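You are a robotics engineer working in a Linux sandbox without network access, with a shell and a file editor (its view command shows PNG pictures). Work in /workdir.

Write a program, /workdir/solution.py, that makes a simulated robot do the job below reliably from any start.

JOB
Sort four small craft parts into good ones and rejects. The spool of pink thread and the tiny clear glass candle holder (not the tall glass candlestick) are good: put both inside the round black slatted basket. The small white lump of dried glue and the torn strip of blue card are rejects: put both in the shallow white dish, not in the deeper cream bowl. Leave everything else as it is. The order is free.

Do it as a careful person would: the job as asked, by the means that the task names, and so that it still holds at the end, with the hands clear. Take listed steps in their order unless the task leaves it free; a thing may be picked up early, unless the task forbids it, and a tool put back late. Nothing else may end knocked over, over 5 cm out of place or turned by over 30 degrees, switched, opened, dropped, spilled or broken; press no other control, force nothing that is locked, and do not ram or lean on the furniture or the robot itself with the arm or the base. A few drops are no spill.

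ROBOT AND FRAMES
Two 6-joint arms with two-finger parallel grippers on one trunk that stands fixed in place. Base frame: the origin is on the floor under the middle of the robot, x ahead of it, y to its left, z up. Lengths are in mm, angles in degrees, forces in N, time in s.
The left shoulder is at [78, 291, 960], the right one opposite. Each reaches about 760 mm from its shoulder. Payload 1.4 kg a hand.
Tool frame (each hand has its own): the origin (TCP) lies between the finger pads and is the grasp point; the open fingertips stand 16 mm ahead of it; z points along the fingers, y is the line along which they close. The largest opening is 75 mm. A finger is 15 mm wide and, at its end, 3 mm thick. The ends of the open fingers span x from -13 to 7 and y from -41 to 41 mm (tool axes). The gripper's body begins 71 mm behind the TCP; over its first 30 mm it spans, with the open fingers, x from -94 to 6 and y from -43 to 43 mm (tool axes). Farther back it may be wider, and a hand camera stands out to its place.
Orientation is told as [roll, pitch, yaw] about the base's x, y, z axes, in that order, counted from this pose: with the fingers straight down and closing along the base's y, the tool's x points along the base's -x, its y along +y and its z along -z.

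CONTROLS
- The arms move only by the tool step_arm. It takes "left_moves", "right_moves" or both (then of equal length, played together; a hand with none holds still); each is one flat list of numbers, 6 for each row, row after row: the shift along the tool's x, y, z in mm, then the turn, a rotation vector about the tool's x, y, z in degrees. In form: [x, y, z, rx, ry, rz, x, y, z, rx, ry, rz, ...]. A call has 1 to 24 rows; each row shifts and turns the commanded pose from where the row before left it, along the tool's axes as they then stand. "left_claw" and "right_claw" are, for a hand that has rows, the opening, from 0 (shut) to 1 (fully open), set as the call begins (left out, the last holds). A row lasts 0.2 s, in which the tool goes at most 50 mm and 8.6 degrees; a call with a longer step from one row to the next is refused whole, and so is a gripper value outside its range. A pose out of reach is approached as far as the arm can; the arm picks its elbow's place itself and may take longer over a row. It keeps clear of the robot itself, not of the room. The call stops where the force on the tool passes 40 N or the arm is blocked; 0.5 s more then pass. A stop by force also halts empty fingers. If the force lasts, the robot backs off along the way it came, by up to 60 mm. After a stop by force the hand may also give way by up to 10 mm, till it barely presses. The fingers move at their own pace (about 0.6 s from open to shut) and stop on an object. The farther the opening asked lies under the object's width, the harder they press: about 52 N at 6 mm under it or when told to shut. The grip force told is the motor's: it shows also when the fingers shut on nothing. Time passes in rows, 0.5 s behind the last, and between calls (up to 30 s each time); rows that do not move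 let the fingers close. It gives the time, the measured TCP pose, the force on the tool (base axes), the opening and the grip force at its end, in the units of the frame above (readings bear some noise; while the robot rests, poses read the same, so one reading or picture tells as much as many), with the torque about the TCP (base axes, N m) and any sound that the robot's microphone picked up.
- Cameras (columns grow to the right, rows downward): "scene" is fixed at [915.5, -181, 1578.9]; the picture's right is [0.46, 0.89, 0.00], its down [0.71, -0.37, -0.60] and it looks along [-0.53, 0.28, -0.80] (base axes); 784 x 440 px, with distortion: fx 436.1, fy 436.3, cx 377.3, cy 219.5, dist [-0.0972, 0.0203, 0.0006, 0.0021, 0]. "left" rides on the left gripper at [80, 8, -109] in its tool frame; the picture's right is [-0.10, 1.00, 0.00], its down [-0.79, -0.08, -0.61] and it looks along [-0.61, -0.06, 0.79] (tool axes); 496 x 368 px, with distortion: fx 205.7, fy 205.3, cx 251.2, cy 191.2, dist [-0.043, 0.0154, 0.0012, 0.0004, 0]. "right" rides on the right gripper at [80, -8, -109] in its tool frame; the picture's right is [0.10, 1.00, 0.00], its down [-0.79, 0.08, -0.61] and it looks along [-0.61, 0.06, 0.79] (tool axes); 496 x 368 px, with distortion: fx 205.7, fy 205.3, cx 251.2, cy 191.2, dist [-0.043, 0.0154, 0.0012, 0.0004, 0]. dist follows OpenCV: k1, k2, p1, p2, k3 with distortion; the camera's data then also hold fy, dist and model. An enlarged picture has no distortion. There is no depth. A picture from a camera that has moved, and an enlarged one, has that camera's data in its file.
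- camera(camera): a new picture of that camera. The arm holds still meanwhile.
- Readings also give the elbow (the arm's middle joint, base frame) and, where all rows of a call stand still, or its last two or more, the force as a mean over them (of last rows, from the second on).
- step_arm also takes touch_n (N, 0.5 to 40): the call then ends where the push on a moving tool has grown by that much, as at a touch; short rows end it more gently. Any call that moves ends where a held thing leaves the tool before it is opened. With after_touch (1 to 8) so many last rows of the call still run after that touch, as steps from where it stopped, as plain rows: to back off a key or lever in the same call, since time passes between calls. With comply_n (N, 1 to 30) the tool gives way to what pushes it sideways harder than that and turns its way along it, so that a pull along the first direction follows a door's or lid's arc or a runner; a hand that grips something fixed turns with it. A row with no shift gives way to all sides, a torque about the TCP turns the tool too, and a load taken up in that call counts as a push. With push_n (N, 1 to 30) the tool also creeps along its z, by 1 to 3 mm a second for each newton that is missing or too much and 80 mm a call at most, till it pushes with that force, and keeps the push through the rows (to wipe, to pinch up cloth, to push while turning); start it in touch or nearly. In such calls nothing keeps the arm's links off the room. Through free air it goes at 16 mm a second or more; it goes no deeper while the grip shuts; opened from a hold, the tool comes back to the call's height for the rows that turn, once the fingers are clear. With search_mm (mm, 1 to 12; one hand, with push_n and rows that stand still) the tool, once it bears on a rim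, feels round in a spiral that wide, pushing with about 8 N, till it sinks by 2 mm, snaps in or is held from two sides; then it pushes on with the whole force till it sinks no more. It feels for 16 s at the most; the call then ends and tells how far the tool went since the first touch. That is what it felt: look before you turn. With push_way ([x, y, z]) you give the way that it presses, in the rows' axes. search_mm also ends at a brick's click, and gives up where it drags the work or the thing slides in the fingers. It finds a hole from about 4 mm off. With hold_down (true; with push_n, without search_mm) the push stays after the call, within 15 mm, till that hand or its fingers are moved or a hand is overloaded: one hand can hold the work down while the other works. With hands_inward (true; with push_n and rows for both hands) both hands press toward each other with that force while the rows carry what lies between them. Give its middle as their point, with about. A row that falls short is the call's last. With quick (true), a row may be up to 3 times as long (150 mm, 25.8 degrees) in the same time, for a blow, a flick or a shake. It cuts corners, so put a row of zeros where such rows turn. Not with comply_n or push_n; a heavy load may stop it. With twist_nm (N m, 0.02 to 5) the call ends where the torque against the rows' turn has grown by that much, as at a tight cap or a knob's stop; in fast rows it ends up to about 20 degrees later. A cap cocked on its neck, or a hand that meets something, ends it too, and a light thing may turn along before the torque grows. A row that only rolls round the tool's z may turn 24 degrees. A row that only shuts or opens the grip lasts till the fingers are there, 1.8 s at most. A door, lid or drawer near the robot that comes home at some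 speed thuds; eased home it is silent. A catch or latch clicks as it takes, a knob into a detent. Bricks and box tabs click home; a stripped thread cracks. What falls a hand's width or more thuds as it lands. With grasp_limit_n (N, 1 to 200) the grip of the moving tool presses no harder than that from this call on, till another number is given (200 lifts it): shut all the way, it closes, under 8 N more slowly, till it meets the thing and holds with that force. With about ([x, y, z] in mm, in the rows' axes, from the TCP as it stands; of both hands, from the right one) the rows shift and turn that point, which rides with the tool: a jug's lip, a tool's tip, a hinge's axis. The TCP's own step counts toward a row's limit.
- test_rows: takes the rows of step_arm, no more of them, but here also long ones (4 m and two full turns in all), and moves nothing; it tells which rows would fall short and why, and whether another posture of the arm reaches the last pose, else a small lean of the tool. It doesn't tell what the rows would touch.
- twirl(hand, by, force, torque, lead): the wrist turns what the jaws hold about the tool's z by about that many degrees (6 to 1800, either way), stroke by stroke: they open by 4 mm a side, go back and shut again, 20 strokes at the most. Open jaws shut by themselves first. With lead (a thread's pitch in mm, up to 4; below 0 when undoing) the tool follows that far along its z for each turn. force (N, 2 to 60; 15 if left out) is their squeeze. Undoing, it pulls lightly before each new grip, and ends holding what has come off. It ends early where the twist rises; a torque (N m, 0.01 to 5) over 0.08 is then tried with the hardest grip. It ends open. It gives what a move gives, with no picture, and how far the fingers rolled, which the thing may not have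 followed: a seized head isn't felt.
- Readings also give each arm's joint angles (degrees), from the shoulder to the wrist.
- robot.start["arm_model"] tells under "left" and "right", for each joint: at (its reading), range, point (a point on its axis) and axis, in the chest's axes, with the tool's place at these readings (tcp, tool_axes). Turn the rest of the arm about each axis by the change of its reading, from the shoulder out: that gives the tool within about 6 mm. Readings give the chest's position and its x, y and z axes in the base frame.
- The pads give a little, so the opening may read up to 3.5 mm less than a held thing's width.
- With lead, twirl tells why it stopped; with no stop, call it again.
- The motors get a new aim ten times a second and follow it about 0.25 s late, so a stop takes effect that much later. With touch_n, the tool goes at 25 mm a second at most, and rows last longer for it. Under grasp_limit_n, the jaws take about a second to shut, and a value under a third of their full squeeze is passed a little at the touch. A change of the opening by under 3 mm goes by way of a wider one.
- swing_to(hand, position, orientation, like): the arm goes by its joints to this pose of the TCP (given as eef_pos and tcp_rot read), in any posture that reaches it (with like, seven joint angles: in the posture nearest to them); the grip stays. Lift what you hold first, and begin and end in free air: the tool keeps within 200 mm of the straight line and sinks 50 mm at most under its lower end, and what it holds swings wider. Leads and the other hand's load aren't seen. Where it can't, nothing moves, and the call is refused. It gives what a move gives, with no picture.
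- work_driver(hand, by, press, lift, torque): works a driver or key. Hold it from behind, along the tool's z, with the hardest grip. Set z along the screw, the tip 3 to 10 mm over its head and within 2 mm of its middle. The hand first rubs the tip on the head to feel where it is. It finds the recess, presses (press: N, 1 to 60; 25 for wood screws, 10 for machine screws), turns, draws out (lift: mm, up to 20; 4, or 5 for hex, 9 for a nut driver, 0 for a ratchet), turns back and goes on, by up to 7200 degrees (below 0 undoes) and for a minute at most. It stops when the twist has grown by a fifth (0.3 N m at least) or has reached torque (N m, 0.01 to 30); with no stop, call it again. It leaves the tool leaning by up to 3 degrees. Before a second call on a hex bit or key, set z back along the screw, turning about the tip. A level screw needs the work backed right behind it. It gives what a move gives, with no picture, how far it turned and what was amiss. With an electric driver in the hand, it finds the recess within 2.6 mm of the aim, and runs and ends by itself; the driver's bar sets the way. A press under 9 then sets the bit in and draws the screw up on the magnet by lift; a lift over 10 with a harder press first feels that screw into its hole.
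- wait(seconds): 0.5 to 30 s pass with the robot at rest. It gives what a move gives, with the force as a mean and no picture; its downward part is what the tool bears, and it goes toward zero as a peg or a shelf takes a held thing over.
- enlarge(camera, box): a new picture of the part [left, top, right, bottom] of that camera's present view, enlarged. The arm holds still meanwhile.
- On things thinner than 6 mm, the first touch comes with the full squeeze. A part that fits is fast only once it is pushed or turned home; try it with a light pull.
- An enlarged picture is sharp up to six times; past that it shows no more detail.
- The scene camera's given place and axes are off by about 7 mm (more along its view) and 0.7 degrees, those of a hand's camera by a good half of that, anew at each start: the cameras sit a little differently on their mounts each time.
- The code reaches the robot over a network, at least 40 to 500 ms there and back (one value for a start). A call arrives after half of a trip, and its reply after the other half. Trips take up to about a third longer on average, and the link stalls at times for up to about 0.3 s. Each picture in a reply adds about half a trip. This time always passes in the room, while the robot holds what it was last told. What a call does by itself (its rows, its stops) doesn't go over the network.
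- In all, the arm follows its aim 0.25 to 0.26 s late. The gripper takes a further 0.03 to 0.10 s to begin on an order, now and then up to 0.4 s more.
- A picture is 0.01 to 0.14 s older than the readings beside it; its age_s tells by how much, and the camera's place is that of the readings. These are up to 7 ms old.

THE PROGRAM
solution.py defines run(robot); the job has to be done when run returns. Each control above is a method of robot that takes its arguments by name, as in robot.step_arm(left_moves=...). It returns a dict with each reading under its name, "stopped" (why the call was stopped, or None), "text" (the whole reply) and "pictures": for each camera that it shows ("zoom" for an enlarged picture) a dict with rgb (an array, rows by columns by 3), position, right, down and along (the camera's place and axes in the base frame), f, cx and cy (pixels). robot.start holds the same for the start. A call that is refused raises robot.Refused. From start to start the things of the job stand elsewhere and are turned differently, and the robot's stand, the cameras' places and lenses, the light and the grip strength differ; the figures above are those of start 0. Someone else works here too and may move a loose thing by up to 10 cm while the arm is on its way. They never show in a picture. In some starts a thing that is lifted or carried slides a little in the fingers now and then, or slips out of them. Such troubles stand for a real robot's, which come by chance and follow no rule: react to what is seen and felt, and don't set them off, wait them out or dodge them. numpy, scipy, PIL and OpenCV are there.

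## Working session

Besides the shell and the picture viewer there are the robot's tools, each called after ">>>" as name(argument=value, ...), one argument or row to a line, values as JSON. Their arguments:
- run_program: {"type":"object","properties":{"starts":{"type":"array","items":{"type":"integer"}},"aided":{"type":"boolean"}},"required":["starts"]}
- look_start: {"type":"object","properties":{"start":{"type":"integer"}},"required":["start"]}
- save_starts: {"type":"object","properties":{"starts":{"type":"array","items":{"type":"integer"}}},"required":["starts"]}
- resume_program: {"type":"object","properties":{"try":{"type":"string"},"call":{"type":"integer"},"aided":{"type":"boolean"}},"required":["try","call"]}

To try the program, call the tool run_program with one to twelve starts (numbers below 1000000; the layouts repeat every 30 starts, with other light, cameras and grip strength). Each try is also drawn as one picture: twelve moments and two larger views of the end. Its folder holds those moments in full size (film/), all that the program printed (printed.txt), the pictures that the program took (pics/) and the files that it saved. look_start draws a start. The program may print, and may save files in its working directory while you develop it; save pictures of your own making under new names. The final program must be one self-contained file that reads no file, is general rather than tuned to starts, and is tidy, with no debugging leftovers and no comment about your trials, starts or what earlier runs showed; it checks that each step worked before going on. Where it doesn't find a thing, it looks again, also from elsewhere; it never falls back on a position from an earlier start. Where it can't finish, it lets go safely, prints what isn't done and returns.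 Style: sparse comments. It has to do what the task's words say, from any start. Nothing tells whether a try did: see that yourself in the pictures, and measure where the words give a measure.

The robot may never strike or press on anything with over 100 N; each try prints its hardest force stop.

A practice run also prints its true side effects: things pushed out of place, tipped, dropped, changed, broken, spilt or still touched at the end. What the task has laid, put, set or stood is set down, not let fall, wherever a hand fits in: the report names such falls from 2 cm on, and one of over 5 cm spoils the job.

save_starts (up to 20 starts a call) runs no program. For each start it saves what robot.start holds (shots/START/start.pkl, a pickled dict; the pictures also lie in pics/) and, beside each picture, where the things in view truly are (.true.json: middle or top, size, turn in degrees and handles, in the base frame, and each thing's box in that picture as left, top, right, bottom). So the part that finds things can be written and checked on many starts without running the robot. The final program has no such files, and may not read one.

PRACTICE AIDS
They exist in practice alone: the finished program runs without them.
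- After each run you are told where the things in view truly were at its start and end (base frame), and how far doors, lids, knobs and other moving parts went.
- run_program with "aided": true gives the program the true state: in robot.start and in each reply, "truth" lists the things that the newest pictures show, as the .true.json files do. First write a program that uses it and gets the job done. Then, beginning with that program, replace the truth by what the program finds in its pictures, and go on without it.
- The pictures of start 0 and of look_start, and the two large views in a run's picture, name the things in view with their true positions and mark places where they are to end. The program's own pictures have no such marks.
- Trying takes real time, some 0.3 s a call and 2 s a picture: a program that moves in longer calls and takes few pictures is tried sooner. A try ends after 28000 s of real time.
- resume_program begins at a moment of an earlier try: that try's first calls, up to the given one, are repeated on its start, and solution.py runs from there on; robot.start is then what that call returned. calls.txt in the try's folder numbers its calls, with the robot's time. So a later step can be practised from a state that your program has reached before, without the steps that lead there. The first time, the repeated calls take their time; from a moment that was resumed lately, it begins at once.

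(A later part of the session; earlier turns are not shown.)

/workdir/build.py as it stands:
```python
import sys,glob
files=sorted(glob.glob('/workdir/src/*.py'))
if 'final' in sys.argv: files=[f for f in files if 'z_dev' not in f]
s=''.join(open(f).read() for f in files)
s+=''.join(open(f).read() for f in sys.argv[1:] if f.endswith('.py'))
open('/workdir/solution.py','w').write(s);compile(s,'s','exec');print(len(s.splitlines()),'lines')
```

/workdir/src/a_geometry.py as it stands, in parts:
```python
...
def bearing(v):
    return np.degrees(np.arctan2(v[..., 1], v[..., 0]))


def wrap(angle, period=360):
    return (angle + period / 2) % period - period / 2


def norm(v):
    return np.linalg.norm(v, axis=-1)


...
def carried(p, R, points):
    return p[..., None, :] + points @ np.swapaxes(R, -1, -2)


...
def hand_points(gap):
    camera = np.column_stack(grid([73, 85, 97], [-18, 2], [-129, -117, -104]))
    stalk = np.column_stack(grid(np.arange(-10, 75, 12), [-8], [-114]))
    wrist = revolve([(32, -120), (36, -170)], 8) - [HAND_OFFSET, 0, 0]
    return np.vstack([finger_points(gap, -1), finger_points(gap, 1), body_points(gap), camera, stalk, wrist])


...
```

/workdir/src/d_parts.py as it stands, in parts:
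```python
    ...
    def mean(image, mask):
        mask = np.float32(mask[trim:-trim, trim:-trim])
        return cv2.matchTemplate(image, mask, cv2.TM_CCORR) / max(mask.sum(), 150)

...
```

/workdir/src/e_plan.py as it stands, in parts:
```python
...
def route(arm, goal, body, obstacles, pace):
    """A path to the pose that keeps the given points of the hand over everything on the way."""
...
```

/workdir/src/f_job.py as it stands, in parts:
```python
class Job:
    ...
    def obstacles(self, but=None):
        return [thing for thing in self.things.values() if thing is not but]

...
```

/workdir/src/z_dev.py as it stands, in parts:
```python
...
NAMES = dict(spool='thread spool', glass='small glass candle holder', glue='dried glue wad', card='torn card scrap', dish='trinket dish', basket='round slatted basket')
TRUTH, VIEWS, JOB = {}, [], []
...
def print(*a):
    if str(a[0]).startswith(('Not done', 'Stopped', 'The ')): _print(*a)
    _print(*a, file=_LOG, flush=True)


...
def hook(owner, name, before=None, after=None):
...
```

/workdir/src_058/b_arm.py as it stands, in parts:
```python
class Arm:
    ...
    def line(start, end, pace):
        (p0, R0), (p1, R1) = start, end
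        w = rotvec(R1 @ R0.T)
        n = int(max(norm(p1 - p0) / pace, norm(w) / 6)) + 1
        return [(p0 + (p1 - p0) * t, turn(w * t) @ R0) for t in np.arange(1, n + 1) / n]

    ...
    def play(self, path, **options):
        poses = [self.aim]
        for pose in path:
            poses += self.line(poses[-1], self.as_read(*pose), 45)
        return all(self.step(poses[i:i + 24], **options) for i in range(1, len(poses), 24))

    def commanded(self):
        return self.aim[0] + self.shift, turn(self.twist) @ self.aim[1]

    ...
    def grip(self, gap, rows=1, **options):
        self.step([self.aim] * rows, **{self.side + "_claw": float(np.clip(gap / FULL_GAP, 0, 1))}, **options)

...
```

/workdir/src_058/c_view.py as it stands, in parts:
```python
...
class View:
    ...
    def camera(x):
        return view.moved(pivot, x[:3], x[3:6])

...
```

```bash
cd /workdir && cat > r_drop.py <<'E'


hook(Job, '__init__', None, lambda r, job, robot: job.sorted.update(['glass', 'spool', 'glue']))
Job.review = lambda job: None
USED = []
_travel = Job.travel
def _tr(job, p, R):
    if job.load is None or USED: return _travel(job, p, R)
    USED.append(1); arm = job.arm
    rho = 38 + (abs(job.things['dish'].at[0]) * 1000 % 30)
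    path = route(arm, (p, R), np.vstack([hand_points(arm.gap), job.load]), job.obstacles(), 20)
    fine = [arm.commanded()]
    for q in path: fine += arm.line(fine[-1], q, 3)
    n = next(i for i, q in enumerate(fine) if norm((carried(*q, job.load).mean(0) - job.things['dish'].at)[:2]) < rho)
    arm.play(fine[n % 6:n + 1:6]); arm.grip(30, 3); arm.grip(0, 3); arm.dropped = True
    job.robot.camera(camera='right')
    t = TRUTH[NAMES['card']]; d = np.array(t['centre']) - TRUTH[NAMES['dish']]['centre']
    print('! DROP rho %d -> r %d z %d tilt %d rel %d' % (rho, norm(d[:2]), t['centre'][2], t['tilt'], wrap(t['yaw'] - bearing(d), 180)))
    return False
Job.travel = _tr
def _end(r, job):
    t = TRUTH[NAMES['card']]; d = np.array(t['centre']) - TRUTH[NAMES['dish']]['centre']
    print('! END r %d z %d tilt %d' % (norm(d[:2]), t['centre'][2], t['tilt']))
hook(Job, 'work', None, _end)
E
python3 build.py r_drop.py
```

```text
1537 lines
```

>>> run_program(
  starts=[342,343,344,345,346,347,348,349,350,351,352,353],
  aided=true,
)

```text
start 342: the program ran to its end; ended at 703 s after 388 calls; force stops 1, the hardest at 40 N; side effects: trinket dish was pushed out of place; picture: runs/066_start342/film.png
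truly, at the start (base frame, mm): thread spool middle [453.0, -29.0, 771.0], turned -110.0 degrees; round slatted basket middle [708.0, -121.0, 788.0], turned -35.0 degrees; small glass candle holder middle [500.0, 26.0, 764.0], turned -4.0 degrees; dried glue wad middle [418.0, 84.0, 756.0], turned 178.0 degrees; trinket dish middle [579.0, 84.0, 762.0], turned -36.0 degrees; torn card scrap middle [460.0, -96.0, 759.0], turned 24.0 degrees; ring light middle [549.0, 286.0, 955.0], turned -45.0 degrees; ring light key middle [528.0, 274.0, 772.0], slid to -0.0 (shut 0.0, open 2.0); eraser middle [589.0, -196.0, 756.0], turned -45.0 degrees
truly, at the end (base frame, mm): thread spool middle [453.0, -29.0, 771.0], turned -110.0 degrees; round slatted basket middle [698.0, -49.0, 788.0], turned -36.0 degrees; small glass candle holder middle [500.0, 26.0, 764.0], turned -4.0 degrees; dried glue wad middle [418.0, 84.0, 756.0], turned 178.0 degrees; trinket dish middle [524.0, 139.0, 762.0], turned -36.0 degrees; torn card scrap middle [555.0, 75.0, 754.0], turned 48.0 degrees; glued vase middle [290.0, 613.0, 802.0], turned -45.0 degrees; glue dish middle [176.0, 719.0, 763.0], turned -26.0 degrees; shallow plastic tub middle [309.0, 633.0, 777.0], turned -28.0 degrees; silver glitter jar lid middle [168.0, 834.0, 866.0], turned -45.0 degrees; flat glue brush middle [22.0, 810.0, 756.0], turned -53.0 degrees; silver glitter jar middle [168.0, 834.0, 811.0], turned -45.0 degrees; glue bottle lid middle [95.0, 894.0, 861.0], turned 105.0 degrees; glue bottle middle [95.0, 894.0, 807.0], turned 105.0 degrees; tall glass candlestick middle [260.0, 861.0, 852.0], turned -35.0 degrees
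truly, parts that move: ring light key slides from 0 (shut) to 2 (open) mm: -0 at the start, -0 to -0 on the way, -0 at the end
Not done: the card is not in the dish.

start 343: the program ran to its end; ended at 211 s after 117 calls; force stops 0; side effects: none; picture: runs/066_start343/film.png
truly, at the start (base frame, mm): thread spool middle [449.0, -153.0, 771.0], turned 107.0 degrees; round slatted basket middle [624.0, -33.0, 788.0], turned -45.0 degrees; small glass candle holder middle [359.0, 17.0, 764.0], turned 135.0 degrees; dried glue wad middle [309.0, 146.0, 756.0], turned -42.0 degrees; trinket dish middle [489.0, 99.0, 762.0], turned -127.0 degrees; torn card scrap middle [403.0, -75.0, 759.0], turned -124.0 degrees; ring light middle [479.0, 286.0, 955.0], turned -45.0 degrees; ring light key middle [457.0, 274.0, 772.0], slid to -0.0 (shut 0.0, open 2.0); wide glue brush middle [589.0, 139.0, 756.0], turned -41.0 degrees
truly, at the end (base frame, mm): thread spool middle [449.0, -153.0, 771.0], turned 107.0 degrees; round slatted basket middle [624.0, -33.0, 788.0], turned -45.0 degrees; small glass candle holder middle [359.0, 17.0, 764.0], turned 135.0 degrees; dried glue wad middle [309.0, 146.0, 756.0], turned -42.0 degrees; trinket dish middle [491.0, 99.0, 762.0], turned -125.0 degrees; torn card scrap middle [500.0, 96.0, 766.0], turned -129.0 degrees; glued vase middle [219.0, 613.0, 802.0], turned -45.0 degrees; shallow plastic tub middle [238.0, 633.0, 777.0], turned -28.0 degrees; glue dish middle [105.0, 719.0, 763.0], turned -26.0 degrees; silver glitter jar lid middle [97.0, 834.0, 866.0], turned -45.0 degrees; silver glitter jar middle [97.0, 834.0, 811.0], turned -45.0 degrees; flat glue brush middle [-49.0, 810.0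, 756.0], turned -53.0 degrees; tall glass candlestick middle [190.0, 861.0, 852.0], turned -35.0 degrees; glue bottle lid middle [24.0, 894.0, 861.0], turned 105.0 degrees; tripod clamp jaw middle [396.0, 794.0, 1029.0], slid to -0.3 (shut -2.0, open 20.0); ring light middle [479.0, 286.0, 955.0], turned -45.0 degrees
truly, parts that move: ring light key slides from 0 (shut) to 2 (open) mm: -0 at the start, -0 to -0 on the way, -0 at the end; tripod clamp jaw slides from -2 (shut) to 20 (open) mm: -0.3 at the start, -0.3 to -0.3 on the way, -0.3 at the end

start 344: the program ran to its end; ended at 523 s after 252 calls; force stops 0; side effects: none; picture: runs/066_start344/film.png
truly, at the start (base frame, mm): thread spool middle [571.0, 16.0, 771.0], turned -138.0 degrees; round slatted basket middle [675.0, -99.0, 788.0], turned 121.0 degrees; small glass candle holder middle [432.0, 70.0, 764.0], turned 12.0 degrees; dried glue wad middle [322.0, 154.0, 756.0], turned -83.0 degrees; trinket dish middle [546.0, 115.0, 762.0], turned -45.0 degrees; torn card scrap middle [497.0, -63.0, 759.0], turned 160.0 degrees; ring light middle [549.0, 286.0, 955.0], turned -45.0 degrees; ring light key middle [528.0, 274.0, 772.0], slid to -0.0 (shut 0.0, open 2.0); eraser middle [589.0, -196.0, 756.0], turned -45.0 degrees
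truly, at the end (base frame, mm): thread spool middle [651.0, 17.0, 771.0], turned -136.0 degrees; round slatted basket middle [675.0, -99.0, 788.0], turned 121.0 degrees; small glass candle holder middle [432.0, 70.0, 764.0], turned 12.0 degrees; dried glue wad middle [322.0, 154.0, 756.0], turned -83.0 degrees; trinket dish middle [547.0, 120.0, 762.0], turned -31.0 degrees; torn card scrap middle [609.0, 45.0, 754.0], turned -165.0 degrees; glued vase middle [290.0, 613.0, 802.0], turned -45.0 degrees; glue dish middle [176.0, 719.0, 763.0], turned -26.0 degrees; shallow plastic tub middle [309.0, 633.0, 777.0], turned -28.0 degrees; tall glass candlestick middle [261.0, 861.0, 852.0], turned -35.0 degrees
truly, parts that move: ring light key slides from 0 (shut) to 2 (open) mm: -0 at the start, -0 to -0 on the way, -0 at the end
Not done: the card is not in the dish.

start 345: the program ran to its end; ended at 703 s after 342 calls; force stops 0; side effects: dry brush was pushed out of place; picture: runs/066_start345/film.png
truly, at the start (base frame, mm): thread spool middle [570.0, -126.0, 771.0], turned 106.0 degrees; round slatted basket middle [700.0, -202.0, 788.0], turned 117.0 degrees; small glass candle holder middle [417.0, 13.0, 764.0], turned -118.0 degrees; dried glue wad middle [329.0, 29.0, 756.0], turned 161.0 degrees; trinket dish middle [564.0, 12.0, 762.0], turned -138.0 degrees; torn card scrap middle [347.0, -91.0, 759.0], turned 142.0 degrees; ring light middle [549.0, 215.0, 955.0], turned -45.0 degrees; eraser middle [589.0, -267.0, 756.0], turned -45.0 degrees; ring light key middle [528.0, 203.0, 772.0], slid to -0.0 (shut 0.0, open 2.0)
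truly, at the end (base frame, mm): thread spool middle [570.0, -126.0, 771.0], turned 106.0 degrees; round slatted basket middle [700.0, -202.0, 788.0], turned 117.0 degrees; small glass candle holder middle [417.0, 13.0, 764.0], turned -118.0 degrees; dried glue wad middle [329.0, 29.0, 756.0], turned 161.0 degrees; trinket dish middle [564.0, 12.0, 762.0], turned -138.0 degrees; torn card scrap middle [576.0, 83.0, 754.0], turned 166.0 degrees; glued vase middle [290.0, 542.0, 802.0], turned -45.0 degrees; glue dish middle [176.0, 648.0, 763.0], turned -26.0 degrees; silver glitter jar lid middle [168.0, 764.0, 866.0], turned -45.0 degrees; shallow plastic tub middle [309.0, 562.0, 777.0], turned -28.0 degrees; flat glue brush middle [22.0, 739.0, 756.0], turned -53.0 degrees; silver glitter jar middle [168.0, 764.0, 811.0], turned -45.0 degrees; plastic offcut middle [94.0, 780.0, 751.0], turned -38.0 degrees; glue bottle middle [95.0, 823.0, 807.0], turned 105.0 degrees; tall glass candlestick middle [261.0, 790.0, 852.0], turned -35.0 degrees
truly, parts that move: ring light key slides from 0 (shut) to 2 (open) mm: -0 at the start, -0 to -0 on the way, -0 at the end
Not done: the card is not in the dish.

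start 346: the program ran to its end; ended at 489 s after 286 calls; force stops 0; side effects: none; picture: runs/066_start346/film.png
truly, at the start (base frame, mm): thread spool middle [576.0, -105.0, 771.0], turned 118.0 degrees; round slatted basket middle [747.0, -146.0, 788.0], turned -171.0 degrees; small glass candle holder middle [606.0, 12.0, 764.0], turned 122.0 degrees; dried glue wad middle [330.0, 28.0, 756.0], turned -152.0 degrees; trinket dish middle [430.0, 115.0, 762.0], turned -134.0 degrees; torn card scrap middle [457.0, -128.0, 759.0], turned -40.0 degrees; ring light middle [549.0, 286.0, 955.0], turned -45.0 degrees; eraser middle [589.0, -196.0, 756.0], turned -45.0 degrees; ring light key middle [528.0, 274.0, 772.0], slid to -0.0 (shut 0.0, open 2.0)
truly, at the end (base frame, mm): thread spool middle [576.0, -105.0, 771.0], turned 118.0 degrees; round slatted basket middle [747.0, -146.0, 788.0], turned -171.0 degrees; small glass candle holder middle [606.0, 12.0, 764.0], turned 122.0 degrees; dried glue wad middle [330.0, 28.0, 756.0], turned -152.0 degrees; trinket dish middle [472.0, 162.0, 762.0], turned -131.0 degrees; torn card scrap middle [479.0, 159.0, 765.0], turned 57.0 degrees; glued vase middle [290.0, 613.0, 802.0], turned -45.0 degrees; glue dish middle [176.0, 719.0, 763.0], turned -26.0 degrees; shallow plastic tub middle [309.0, 633.0, 777.0], turned -28.0 degrees; silver glitter jar lid middle [168.0, 834.0, 866.0], turned -45.0 degrees; flat glue brush middle [22.0, 810.0, 756.0], turned -53.0 degrees; silver glitter jar middle [168.0, 834.0, 811.0], turned -45.0 degrees; glue bottle lid middle [95.0, 894.0, 861.0], turned 105.0 degrees
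truly, parts that move: ring light key slides from 0 (shut) to 2 (open) mm: -0 at the start, -0 to -0 on the way, -0 at the end

start 347: the program ran to its end; ended at 142 s after 73 calls; force stops 0; side effects: none; picture: runs/066_start347/film.png
truly, at the start (base frame, mm): thread spool middle [493.0, -30.0, 771.0], turned -117.0 degrees; round slatted basket middle [727.0, -145.0, 788.0], turned 23.0 degrees; small glass candle holder middle [619.0, -28.0, 764.0], turned -84.0 degrees; dried glue wad middle [413.0, 2.0, 756.0], turned -92.0 degrees; trinket dish middle [462.0, 87.0, 762.0], turned -46.0 degrees; torn card scrap middle [548.0, -80.0, 759.0], turned 72.0 degrees; ring light middle [549.0, 286.0, 955.0], turned -45.0 degrees; eraser middle [589.0, -196.0, 756.0], turned -45.0 degrees; ring light key middle [528.0, 274.0, 772.0], slid to -0.0 (shut 0.0, open 2.0)
truly, at the end (base frame, mm): thread spool middle [493.0, -31.0, 771.0], turned -118.0 degrees; round slatted basket middle [727.0, -145.0, 788.0], turned 23.0 degrees; small glass candle holder middle [619.0, -28.0, 764.0], turned -84.0 degrees; dried glue wad middle [413.0, 2.0, 756.0], turned -92.0 degrees; trinket dish middle [460.0, 87.0, 762.0], turned -45.0 degrees; torn card scrap middle [460.0, 89.0, 770.0], turned 45.0 degrees; glued vase middle [290.0, 613.0, 802.0], turned -45.0 degrees; glue dish middle [176.0, 719.0, 763.0], turned -26.0 degrees; shallow plastic tub middle [309.0, 633.0, 777.0], turned -28.0 degrees; silver glitter jar lid middle [168.0, 834.0, 866.0], turned -45.0 degrees; flat glue brush middle [22.0, 810.0, 756.0], turned -53.0 degrees; silver glitter jar middle [168.0, 834.0, 811.0], turned -45.0 degrees; glue bottle lid middle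 [95.0, 894.0, 861.0], turned 105.0 degrees; plastic offcut middle [93.0, 851.0, 751.0], turned -38.0 degrees; glue bottle middle [95.0, 894.0, 807.0], turned 105.0 degrees; tall glass candlestick middle [260.0, 861.0, 852.0], turned -35.0 degrees
truly, parts that move: ring light key slides from 0 (shut) to 2 (open) mm: -0 at the start, -0 to -0 on the way, -0 at the end

start 348: the program ran to its end; ended at 331 s after 178 calls; force stops 0; side effects: none; picture: runs/066_start348/film.png
truly, at the start (base frame, mm): thread spool middle [505.0, -212.0, 771.0], turned 147.0 degrees; round slatted basket middle [617.0, -130.0, 788.0], turned -39.0 degrees; small glass candle holder middle [497.0, -76.0, 764.0], turned -45.0 degrees; dried glue wad middle [339.0, 79.0, 756.0], turned 131.0 degrees; trinket dish middle [470.0, 47.0, 762.0], turned 101.0 degrees; torn card scrap middle [395.0, -121.0, 759.0], turned -77.0 degrees; ring light middle [549.0, 215.0, 955.0], turned -45.0 degrees
truly, at the end (base frame, mm): thread spool middle [505.0, -212.0, 771.0], turned 147.0 degrees; round slatted basket middle [617.0, -130.0, 788.0], turned -39.0 degrees; small glass candle holder middle [497.0, -76.0, 764.0], turned -45.0 degrees; dried glue wad middle [339.0, 79.0, 756.0], turned 131.0 degrees; trinket dish middle [475.0, 82.0, 762.0], turned 100.0 degrees; torn card scrap middle [475.0, 80.0, 762.0], turned -4.0 degrees; glue dish middle [176.0, 648.0, 763.0], turned -26.0 degrees; glued vase middle [290.0, 542.0, 802.0], turned -45.0 degrees; silver glitter jar lid middle [168.0, 764.0, 866.0], turned -45.0 degrees; flat glue brush middle [22.0, 739.0, 756.0], turned -53.0 degrees; shallow plastic tub middle [309.0, 562.0, 777.0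], turned -28.0 degrees; silver glitter jar middle [168.0, 764.0, 811.0], turned -45.0 degrees; glue bottle lid middle [95.0, 823.0, 861.0], turned 105.0 degrees; glue bottle middle [95.0, 823.0, 807.0], turned 105.0 degrees; tall glass candlestick middle [260.0, 790.0, 852.0], turned -35.0 degrees
truly, parts that move: ring light key slides from 0 (shut) to 2 (open) mm: -0 at the start, -0 to -0 on the way, -0 at the end; tripod clamp jaw slides from -2 (shut) to 20 (open) mm: -0.3 at the start, -0.3 to -0.3 on the way, -0.3 at the end

start 349: the program ran to its end; ended at 96 s after 41 calls; force stops 0; side effects: none; picture: runs/066_start349/film.png
truly, at the start (base frame, mm): thread spool middle [479.0, 33.0, 771.0], turned -93.0 degrees; round slatted basket middle [730.0, 2.0, 788.0], turned -45.0 degrees; small glass candle holder middle [540.0, -18.0, 764.0], turned -52.0 degrees; dried glue wad middle [371.0, 93.0, 756.0], turned -23.0 degrees; trinket dish middle [474.0, 185.0, 762.0], turned -138.0 degrees; torn card scrap middle [490.0, -66.0, 759.0], turned -178.0 degrees; ring light middle [585.0, 321.0, 955.0], turned -45.0 degrees; ring light key middle [563.0, 309.0, 772.0], slid to -0.0 (shut 0.0, open 2.0); eraser middle [624.0, -161.0, 756.0], turned -45.0 degrees
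truly, at the end (base frame, mm): thread spool middle [479.0, 33.0, 771.0], turned -93.0 degrees; round slatted basket middle [730.0, 2.0, 788.0], turned -45.0 degrees; small glass candle holder middle [540.0, -18.0, 764.0], turned -52.0 degrees; dried glue wad middle [371.0, 93.0, 756.0], turned -23.0 degrees; trinket dish middle [474.0, 185.0, 762.0], turned -138.0 degrees; torn card scrap middle [487.0, 157.0, 777.0], turned -111.0 degrees; glued vase middle [325.0, 648.0, 802.0], turned -45.0 degrees; glue dish middle [211.0, 755.0, 763.0], turned -26.0 degrees; shallow plastic tub middle [344.0, 668.0, 777.0], turned -28.0 degrees; flat glue brush middle [57.0, 845.0, 756.0], turned -53.0 degrees; silver glitter jar lid middle [203.0, 870.0, 866.0], turned -45.0 degrees; silver glitter jar middle [203.0, 870.0, 811.0], turned -45.0 degrees
truly, parts that move: ring light key slides from 0 (shut) to 2 (open) mm: -0 at the start, -0 to -0 on the way, -0 at the end

start 350: the program ran to its end; ended at 328 s after 156 calls; force stops 0; side effects: none; picture: runs/066_start350/film.png
truly, at the start (base frame, mm): thread spool middle [590.0, -39.0, 771.0], turned -83.0 degrees; round slatted basket middle [693.0, -113.0, 788.0], turned 41.0 degrees; small glass candle holder middle [470.0, 45.0, 764.0], turned -57.0 degrees; dried glue wad middle [274.0, 84.0, 756.0], turned -86.0 degrees; trinket dish middle [546.0, 115.0, 762.0], turned -45.0 degrees; torn card scrap middle [476.0, -73.0, 759.0], turned -111.0 degrees; ring light middle [549.0, 286.0, 955.0], turned -45.0 degrees; ring light key middle [528.0, 274.0, 772.0], slid to -0.0 (shut 0.0, open 2.0); eraser middle [589.0, -196.0, 756.0], turned -45.0 degrees
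truly, at the end (base frame, mm): thread spool middle [590.0, -39.0, 771.0], turned -83.0 degrees; round slatted basket middle [693.0, -113.0, 788.0], turned 41.0 degrees; small glass candle holder middle [470.0, 45.0, 764.0], turned -57.0 degrees; dried glue wad middle [274.0, 84.0, 756.0], turned -86.0 degrees; trinket dish middle [537.0, 105.0, 762.0], turned -43.0 degrees; torn card scrap middle [551.0, 121.0, 775.0], turned -170.0 degrees; glued vase middle [290.0, 613.0, 802.0], turned -45.0 degrees; shallow plastic tub middle [309.0, 633.0, 777.0], turned -28.0 degrees; silver glitter jar lid middle [168.0, 834.0, 866.0], turned -45.0 degrees; flat glue brush middle [22.0, 810.0, 756.0], turned -53.0 degrees; silver glitter jar middle [168.0, 834.0, 811.0], turned -45.0 degrees; glue bottle lid middle [95.0, 894.0, 861.0], turned 105.0 degrees; glue bottle middle [95.0, 894.0, 807.0], turned 105.0 degrees; tall glass candlestick middle [260.0, 861.0, 852.0], turned -35.0 degrees
truly, parts that move: ring light key slides from 0 (shut) to 2 (open) mm: -0 at the start, -0 to -0 on the way, -0 at the end; tripod clamp jaw slides from -2 (shut) to 20 (open) mm: -0.3 at the start, -0.3 to -0.3 on the way, -0.3 at the end

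start 351: the program ran to its end; ended at 81 s after 39 calls; force stops 0; side effects: none; picture: runs/066_start351/film.png
truly, at the start (base frame, mm): thread spool middle [661.0, 16.0, 771.0], turned 129.0 degrees; round slatted basket middle [744.0, -93.0, 788.0], turned -135.0 degrees; small glass candle holder middle [441.0, -11.0, 764.0], turned 145.0 degrees; dried glue wad middle [318.0, 147.0, 756.0], turned 169.0 degrees; trinket dish middle [464.0, 100.0, 762.0], turned -132.0 degrees; torn card scrap middle [513.0, -127.0, 759.0], turned -108.0 degrees; ring light middle [549.0, 286.0, 955.0], turned -45.0 degrees; ring light key middle [528.0, 274.0, 772.0], slid to -0.0 (shut 0.0, open 2.0); eraser middle [589.0, -196.0, 756.0], turned -45.0 degrees
truly, at the end (base frame, mm): thread spool middle [661.0, 16.0, 771.0], turned 129.0 degrees; round slatted basket middle [744.0, -93.0, 788.0], turned -135.0 degrees; small glass candle holder middle [441.0, -11.0, 764.0], turned 145.0 degrees; dried glue wad middle [318.0, 147.0, 756.0], turned 169.0 degrees; trinket dish middle [464.0, 100.0, 762.0], turned -132.0 degrees; torn card scrap middle [491.0, 73.0, 779.0], turned -54.0 degrees; glued vase middle [290.0, 613.0, 802.0], turned -45.0 degrees; glue dish middle [176.0, 719.0, 763.0], turned -26.0 degrees; shallow plastic tub middle [309.0, 633.0, 777.0], turned -28.0 degrees; silver glitter jar lid middle [168.0, 834.0, 866.0], turned -45.0 degrees; flat glue brush middle [22.0, 810.0, 756.0], turned -53.0 degrees; silver glitter jar middle [168.0, 834.0, 811.0], turned -45.0 degrees; glue bottle lid middle [95.0, 894.0, 861.0], turned 105.0 degrees
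truly, parts that move: ring light key slides from 0 (shut) to 2 (open) mm: -0 at the start, -0 to -0 on the way, -0 at the end

start 352: the program ran to its end; ended at 284 s after 180 calls; force stops 0; side effects: torn header is still touched; picture: runs/066_start352/film.png
truly, at the start (base frame, mm): thread spool middle [641.0, 18.0, 771.0], turned 64.0 degrees; round slatted basket middle [765.0, -34.0, 788.0], turned -45.0 degrees; small glass candle holder middle [651.0, -110.0, 764.0], turned 67.0 degrees; dried glue wad middle [392.0, 60.0, 756.0], turned -11.0 degrees; trinket dish middle [545.0, 69.0, 762.0], turned -31.0 degrees; torn card scrap middle [514.0, -33.0, 759.0], turned -54.0 degrees; ring light middle [620.0, 286.0, 955.0], turned -45.0 degrees; ring light key middle [599.0, 274.0, 772.0], slid to -0.0 (shut 0.0, open 2.0)
truly, at the end (base frame, mm): thread spool middle [641.0, 18.0, 771.0], turned 64.0 degrees; round slatted basket middle [765.0, -34.0, 788.0], turned -45.0 degrees; small glass candle holder middle [651.0, -110.0, 764.0], turned 67.0 degrees; dried glue wad middle [392.0, 60.0, 756.0], turned -11.0 degrees; trinket dish middle [551.0, 78.0, 762.0], turned -31.0 degrees; torn card scrap middle [112.0, -454.0, 990.0], turned -85.0 degrees; glue dish middle [247.0, 719.0, 763.0], turned -26.0 degrees; glued vase middle [361.0, 613.0, 802.0], turned -45.0 degrees; flat glue brush middle [93.0, 810.0, 756.0], turned -53.0 degrees; silver glitter jar lid middle [239.0, 834.0, 866.0], turned -45.0 degrees; shallow plastic tub middle [380.0, 633.0, 777.0], turned -28.0 degrees; silver glitter jar middle [239.0, 834.0, 811.0], turned -45.0 degrees; glue bottle lid middle [166.0, 894.0, 861.0], turned 105.0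 degrees; plastic offcut middle [164.0, 851.0, 751.0], turned -38.0 degrees
truly, parts that move: ring light key slides from 0 (shut) to 2 (open) mm: -0 at the start, -0 to -0 on the way, -0 at the end
Not done: the card is not in the dish.

start 353: the program ran to its end; ended at 106 s after 44 calls; force stops 0; side effects: none; picture: runs/066_start353/film.png
truly, at the start (base frame, mm): thread spool middle [618.0, -113.0, 771.0], turned 47.0 degrees; round slatted basket middle [730.0, -69.0, 788.0], turned -45.0 degrees; small glass candle holder middle [601.0, -31.0, 764.0], turned -23.0 degrees; dried glue wad middle [350.0, 32.0, 756.0], turned 104.0 degrees; trinket dish middle [582.0, 80.0, 762.0], turned -45.0 degrees; torn card scrap middle [488.0, -92.0, 759.0], turned 104.0 degrees; ring light middle [585.0, 251.0, 955.0], turned -45.0 degrees; ring light key middle [564.0, 238.0, 772.0], slid to -0.0 (shut 0.0, open 2.0); eraser middle [624.0, -232.0, 756.0], turned -45.0 degrees
truly, at the end (base frame, mm): thread spool middle [618.0, -113.0, 771.0], turned 47.0 degrees; round slatted basket middle [730.0, -69.0, 788.0], turned -45.0 degrees; small glass candle holder middle [601.0, -31.0, 764.0], turned -23.0 degrees; dried glue wad middle [350.0, 32.0, 756.0], turned 104.0 degrees; trinket dish middle [582.0, 80.0, 762.0], turned -45.0 degrees; torn card scrap middle [581.0, 46.0, 778.0], turned 90.0 degrees; glued vase middle [325.0, 578.0, 802.0], turned -45.0 degrees; glue dish middle [211.0, 684.0, 763.0], turned -26.0 degrees; shallow plastic tub middle [344.0, 598.0, 777.0], turned -28.0 degrees; silver glitter jar lid middle [204.0, 799.0, 866.0], turned -45.0 degrees; flat glue brush middle [57.0, 774.0, 756.0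], turned -53.0 degrees; silver glitter jar middle [204.0, 799.0, 811.0], turned -45.0 degrees; glue bottle lid middle [131.0, 858.0, 861.0], turned 105.0 degrees; plastic offcut middle [129.0, 815.0, 751.0], turned -38.0 degrees; glue bottle middle [131.0, 858.0, 807.0], turned 105.0 degrees; tall glass candlestick middle [296.0, 825.0, 852.0], turned -35.0 degrees
truly, parts that move: ring light key slides from 0 (shut) to 2 (open) mm: -0 at the start, -0 to -0 on the way, -0 at the end
```

```bash
cd /workdir && python3 brief.py 066 | sed -e 's/ over\( over\)*/ over*/g' -e 's/! not inside card none/!ni/g' -e 's/\( nudge#[0-9]*\)\( nudge#[0-9]*\)*/\1/g' -e 's/ tips [^!]* tilt [0-9]*//g' | cut -c1-900
```

```text
066_start342 
   CARD s0.78(-4,6) s0.79(-5,8) L3.7 !eased#24 gap22.6 L4.1 g16.6 f15 ! DROP rho 40 -> r 79 z 754 tilt 117 rel -45 !putback#34 gap0.0 !ni survey 
   CARD mv:basket(-1,8,0)#48 mv:basket(-9,63,0)#49 ! follow #50 hand ['basket 1.21 at [690. -42.] yaw 0 err [-1.4 -1.3]', 'dish 1.12 at [574.  94.] yaw 0 err [1.4 1.3]'] s0.68(-3,1) s0.70(-3,0) L2.1 mv:card(1,5,5)#60 nudge#62 mv:card(-3,5,-5)#62 !failed#64 gap75.0 !ni survey over* 
   CARD s0.86(-2,0) s0.70(-3,1) L2.4 !eased#92 gap23.4 L3.0 mv:card(3,1,4)#94 mv:card(-2,6,-4)#96 !failed#98 gap75.0 !ni survey over* 
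   CARD ! no grasp plan card 0.81 at [587.  31.] yaw 18 err [-0.4  0.9] eyaw -2 over* s0.87(-2,1) ! no grasp plan card 1.00 at [650.  55.] yaw 20 err [63.1 25. ] eyaw 0 ! shove plan (array([-89.3, -32.5,   0. ]), array([46.5, 16.9,  5. ]), array([44.9,  3. ,  3. ])) nudge#121 L1.3 mv:card(-9,1,0)#127 ! shoved #130 !failed#130 gap75.0 !ni survey over* 
   CARD s0.89(-1,0) s0.65(-2,0) L1.8 mv:card(2,4,1)#155 L2.1 mv:dish(-42,41,1)#159 mv:card(0,14,4)#159 STOP#159stopped in row 3 (right hand): the force on the tool passed its limit at 40  mv:dish(-12,10,-1)#160 mv:card(-2,2,-4)#161 !failed#163 gap74.5 !ni survey 
   CARD s0.84(-2,0) s0.68(-3,0) L3.4 mv:card(2,2,5)#187 mv:card(-12,10,-4)#189 !failed#191 gap75.0 !ni survey 
   CARD s0.88(-2,0) s0.59(-3,1) L2.8 L3.1 mv:card(2,2,4)#218 mv:card(-6,6,-4)#220 !failed#222 gap75.0 !ni survey 
   CARD s0.94(-1,0) s0.81(-1,0) L3.0 mv:card(2,3,5)#248 STOP#248left mv:card(-4,2,-4)#250 !failed#252 gap75.0 !ni survey 
   CARD s0.88(-2,0) s0.70(0,2) L3.3 L3.3 mv:card(6,-1,1)#286 L4.2 mv:card(2,-1,4)#289 mv:card(-7,3,-4)#291 !failed#293 gap75.0 !ni survey 
   CARD s0.81(-2,0) s0.66(-1,0) L2.2 nudge#317 mv:card(-2,2,4)#317 mv:card(-10,4,-4)#319 !failed#321 gap74.7 !ni survey 
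   CARD s0.53(0,4) s0.46(-1,4) L3.1 !eased#345 gap23.8 L3.3 mv:card(7,0,4)#347 mv:card(-5,5,-4)#349 !failed#351 gap75.0 !ni survey 
   CARD s0.67(-2,0) s0.66(2,6) s0.74(0,1) s0.77(-2,0) ! lost none (close 0.35) !failed#382 gap74.8 !ni ! END r 71 z 754 tilt 117 Not done: the card is not in the dish.
066_start343 
   CARD s0.90(0,3) s0.82(-1,3) L-0.4 mv:card(4,-1,0)#20 g17.3 f9 ! DROP rho 52 -> r 77 z 754 tilt 117 rel 88 !putback#29 gap0.0 !ni survey 
   CARD s0.93(1,2) s0.94(1,2) L2.3 L2.0 L2.0 STOP#63left mv:card(-1,3,-4)#65 !failed#67 gap75.0 !ni survey 
   CARD s0.87(-1,2) s0.70(-3,2) L2.9 L2.9 STOP#98left g0.6 f8 f8 nudge#107 mv:card(-1,-1,-7)#109 ! END r 9 z 766 tilt 117
066_start344 
   CARD s0.80(0,1) s0.79(-1,2) L-0.2 !eased#25 gap23.2 L-0.0 g16.8 f13 ! DROP rho 49 -> r 76 z 754 tilt 117 rel -46 !putback#35 gap0.0 !ni survey over* 
   CARD s0.63(-9,-6) mv:spool(80,1,0)#58 s0.44(0,-1) L1.6 mv:card(10,-1,4)#65 mv:card(-2,2,-4)#67 !failed#69 gap74.8 !ni survey over* 
   CARD s0.84(-2,1) s0.62(-3,2) L0.7 mv:card(9,-1,10)#98 mv:card(0,5,-10)#100 !failed#102 gap74.5 !ni survey over* 
   CARD ! no grasp plan card 0.73 at [572.  40.] yaw 14 err [-0.5  3. ] eyaw 3 over* s0.70(0,3) ! shove plan (array([92.9, 19.8,  0. ]), array([-48.4, -10.3,   5. ]), array([35.3, -4.2, 53.4])) L-1.2 mv:dish(1,5,0)#143 mv:card(38,3,0)#143 ! shoved #146 !failed#146 gap75.0 !ni survey 
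   CARD ! lost none (close 0.18) !failed#165 gap75.0 !ni survey over* !ni ! peer card False survey over* !ni ! peer card False survey over* !ni ! peer card False ! END r 97 z 754 tilt 117 Not done: the card is not in the dish.
066_start345 
   CARD s0.83(6,2) s0.78(0,2) L-0.9 !eased#22 gap23.3 L-0.6 g16.4 f12 ! DROP rho 60 -> r 80 z 754 tilt 117 rel 68 !putback#32 gap0.0 !ni survey 
   CARD s0.91(1,0) s0.88(1,0) L1.2 !eased#60 gap23.1 L1.3 mv:card(2,3,4)#63 mv:card(5,-2,-4)#65 !failed#67 gap75.0 !ni survey 
   CARD ! no grasp plan card 0.67 at [502.  41.] yaw 70 err [0.1 1.4] eyaw 1 over* s0.95(1,0) ! shove plan (array([32.5, 89.3,  0. ]), array([-16.9, -46.5,   5. ]), array([ 21.1, -34.8, -55.9])) L0.3 mv:card(32,64,0)#92 ! shoved #95 !failed#95 gap74.5 !ni survey 
   CARD s0.84(1,0) s0.74(0,0) L1.0 mv:card(9,0,4)#118 mv:card(9,-1,-4)#120 mv:card(-5,0,0)#121 !failed#122 gap75.0 !ni survey 
   CARD s0.87(1,1) s0.85(1,1) L1.3 mv:card(6,-1,4)#144 mv:card(7,-3,-4)#146 !failed#148 gap74.5 !ni survey 
   CARD s0.85(0,2) s0.80(0,1) L0.3 mv:card(3,-2,5)#171 mv:card(4,-4,-5)#173 !failed#175 gap75.0 !ni survey 
   CARD s0.52(9,8) s0.79(1,1) L0.2 mv:card(-5,9,4)#198 mv:card(2,-6,-4)#200 !failed#202 gap75.0 !ni survey 
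   CARD s0.87(0,0) s0.88(-1,1) L-0.4 mv:card(1,-1,4)#224 mv:card(0,-4,-4)#226 !failed#228 gap75.0 !ni survey 
   CARD s0.67(-3,-1) s0.66(-11,-3) L0.4 mv:card(15,-1,0)#251 !failed#255 gap74.5 !ni survey 
   CARD s0.69(-5,0) s0.73(-8,1) L-0.3 mv:card(4,12,4)#279 mv:brush(12,37,0)#279 mv:card(-1,-3,-4)#281 !failed#283 gap75.0 !ni survey 
   CARD s0.63(-3,0) s0.69(-3,-1) L-0.6 mv:card(-1,1,5)#306 mv:card(0,-2,-5)#308 !failed#310 gap75.0 !ni survey 
   CARD s0.56(-4,0) s0.67(-8,1) L-0.2 mv:card(-1,-3,3)#332 mv:card(0,-12,0)#334 !failed#336 gap75.0 !ni ! END r 72 z 754 tilt 117 Not done: the card is not in the dish.
066_start346 
   CARD s0.89(0,0) s0.82(-1,2) L-0.3 g16.9 f9 mv:dish(41,45,0)#28 ! DROP rho 46 -> r 99 z 754 tilt 117 rel -47 !putback#30 gap0.0 !ni survey 
   CARD s0.92(-1,1) s0.92(-1,0) L1.2 L1.8 L1.9 mv:card(5,-1,4)#62 mv:card(-3,3,-4)#64 !failed#66 gap74.6 !ni survey 
   CARD s0.91(-1,0) s0.91(-2,0) L0.8 L0.7 mv:card(2,1,4)#94 mv:card(-5,8,-4)#96 !failed#98 gap74.9 !ni survey 
   CARD s0.87(-2,1) s0.82(-4,1) L-0.2 STOP#128left mv:card(-1,2,-5)#130 !failed#132 gap74.6 !ni survey 
   CARD s0.92(0,2) s0.90(-2,2) L0.3 STOP#157left mv:card(0,5,-2)#158 L0.9 mv:card(3,-3,4)#162 mv:card(-1,5,-4)#164 !failed#166 gap74.9 !ni survey 
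   CARD s0.91(0,1) s0.88(-2,1) L-0.2 mv:card(2,5,1)#191 L-0.5 L-0.7 STOP#199left nudge#201 mv:card(0,3,-7)#201 !failed#203 gap74.9 !ni survey 
   CARD ! no grasp plan card 0.95 at [477.  93.] yaw 6 err [ 1.3 -0.8] eyaw 1 over* s0.95(-1,2) ! shove plan (array([-94.5,  -9.9,   0. ]), array([49.2,  5.2,  5. ]), array([24.1, 39.2, 54.7])) L-0.0 mv:card(-61,0,0)#231 ! shoved #234 !failed#234 gap74.9 !ni survey 
   CARD s0.89(0,2) s0.89(0,2) L-0.5 mv:card(0,4,1)#258 L-0.1 L-0.2 g0.5 f13 f13 mv:card(-1,-5,-10)#278 ! END r 7 z 765 tilt 117
066_start347 
   CARD s0.90(-1,0) s0.87(0,1) L2.0 g17.0 f8 ! DROP rho 64 -> r 72 z 759 tilt 0 rel -72 !putback#27 gap0.0 !ni survey 
   CARD s0.74(0,0) s0.64(0,2) L0.9 mv:card(5,-1,0)#52 g11.3 f8 f8 nudge#66 ! END r 2 z 770 tilt 5
066_start348 
   CARD s0.90(0,1) s0.90(0,1) L-0.3 g16.8 f8 ! DROP rho 53 -> r 65 z 776 tilt 33 rel 3 !putback#29 gap0.0 over* ! peer card True ! sweep card 0.51 at [468.  -8.] yaw 64 err [15.4 21. ] eyaw -15 nudge#51 mv:card(0,-4,-2)#52 ! swept #57 over* ! peer card True ! sweep card 0.39 at [461. -25.] yaw 84 err [7.5 9.1] eyaw -16 nudge#67 mv:dish(0,6,0)#68 mv:card(0,9,0)#68 mv:dish(1,5,0)#69 mv:card(2,6,1)#69 mv:dish(1,7,0)#70 mv:card(2,8,0)#70 mv:dish(-1,6,10)#71 mv:card(-2,9,-8)#71 nudge#72 mv:dish(3,8,-10)#73 mv:card(-14,-2,-14)#73 ! swept #76 over* ! follow #78 hand ['basket 1.50 at [ 617. -141.] yaw 0 err [0.4 0.3]', 'dish 1.05 at [474.  70.] yaw 0 err [-0.4 -0.3]'] !ni ! peer card False survey 
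   CARD s0.90(1,0) s0.91(1,0) L1.5 mv:card(-4,0,4)#94 STOP#94left mv:card(2,2,-4)#96 !failed#98 gap74.9 !ni survey 
   CARD s0.88(0,0) s0.93(0,0) L2.8 !eased#122 gap23.8 L2.8 mv:card(-3,0,5)#126 STOP#126left mv:card(2,1,-4)#128 !failed#130 gap74.9 !ni survey 
   CARD s0.94(0,0) s0.95(0,0) L1.3 STOP#152left L2.2 g0.0 f9 f8 mv:card(0,3,-5)#171 ! END r 2 z 762 tilt 117
066_start349 
   CARD s0.85(-1,-1) s0.83(-1,-1) L2.4 !eased#22 gap24.4 L2.2 g17.4 f13 ! DROP rho 39 -> r 30 z 777 tilt 18 rel -45 !putback#32 gap0.0 ! END r 30 z 777 tilt 18
066_start350 
   CARD s0.88(-1,2) mv:card(-48,47,0)#16 s0.69(0,3) s0.87(1,1) s0.83(1,0) L-0.1 g16.9 f14 ! DROP rho 59 -> r 76 z 759 tilt 0 rel -74 !putback#39 gap0.0 !ni survey 
   CARD s0.50(-4,0) ! lost none (close 0.39) !failed#65 gap74.7 !ni survey over* 
   CARD s0.72(0,0) s0.58(-3,0) L-0.9 g16.1 f8 f7 STOP#101left !heldup#101 gap0.8 !notlowered !putback#102 gap0.8 over* ! peer card True ! sweep card 0.65 at [566. 141.] yaw 28 err [5.3 6.4] eyaw 3 nudge#121 mv:card(-9,-5,-1)#121 nudge#122 ! swept #130 over* ! peer card True ! sweep card 0.81 at [560. 136.] yaw 14 err [9.2 7.7] eyaw 5 mv:dish(-3,-3,0)#141 mv:card(-3,-3,0)#141 nudge#142 ! swept #150 over* ! peer card True ! END r 21 z 775 tilt 15
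066_start351 
   CARD s0.90(2,2) s0.90(1,2) L-3.5 g16.2 f6 ! DROP rho 41 -> r 38 z 779 tilt 22 rel -9 !putback#30 gap0.0 ! END r 38 z 779 tilt 22
066_start352 
   CARD s0.89(-1,0) s0.79(0,0) L0.6 g17.6 f6 ! DROP rho 60 -> r 78 z 754 tilt 117 rel 74 !putback#32 gap0.0 !ni survey 
   CARD s0.94(0,0) s0.94(0,0) L0.6 L0.7 mv:card(1,1,6)#63 mv:dish(6,9,0)#65 mv:card(8,12,-2)#65 mv:card(0,1,49)#66 mv:card(10,13,6)#67 !failed#67 gap74.9 mv:card(-351,-200,173)#68 mv:card(-18,-249,2)#69 mv:card(-57,-29,-1)#70 !ni survey over* mv:card(315,289,-57)#80 mv:card(-37,153,-24)#81 over* mv:card(75,-131,-1)#83 over* mv:card(-134,-39,-3)#85 over* mv:card(-62,93,0)#87 over* mv:card(-94,65,-3)#89 over* mv:card(96,107,4)#91 over* mv:card(255,-57,3)#93 over* mv:card(91,-160,-9)#95 over* mv:card(-185,166,0)#97 !ni ! peer card False survey over* mv:card(-41,-45,5)#107 over* mv:card(75,-132,0)#109 over* mv:card(-132,-37,2)#111 over* mv:card(-62,93,-1)#113 over* mv:card(-94,62,-3)#115 over* mv:card(96,109,3)#117 over* mv:card(256,-57,4)#119 over* mv:card(86,-161,-15)#121 over* mv:card(-182,169,4)#123 !ni ! peer card False survey over* mv:card(-42,-46,5)#133 over* mv:card(75,-134,0)#135 ov
066_start353 
   CARD s0.87(-1,3) s0.86(-2,4) L0.2 mv:card(5,2,0)#20 g17.4 f14 ! DROP rho 43 -> r 34 z 778 tilt 19 rel 1 !putback#29 gap0.0 over* ! peer card True ! END r 34 z 778 tilt 19
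```

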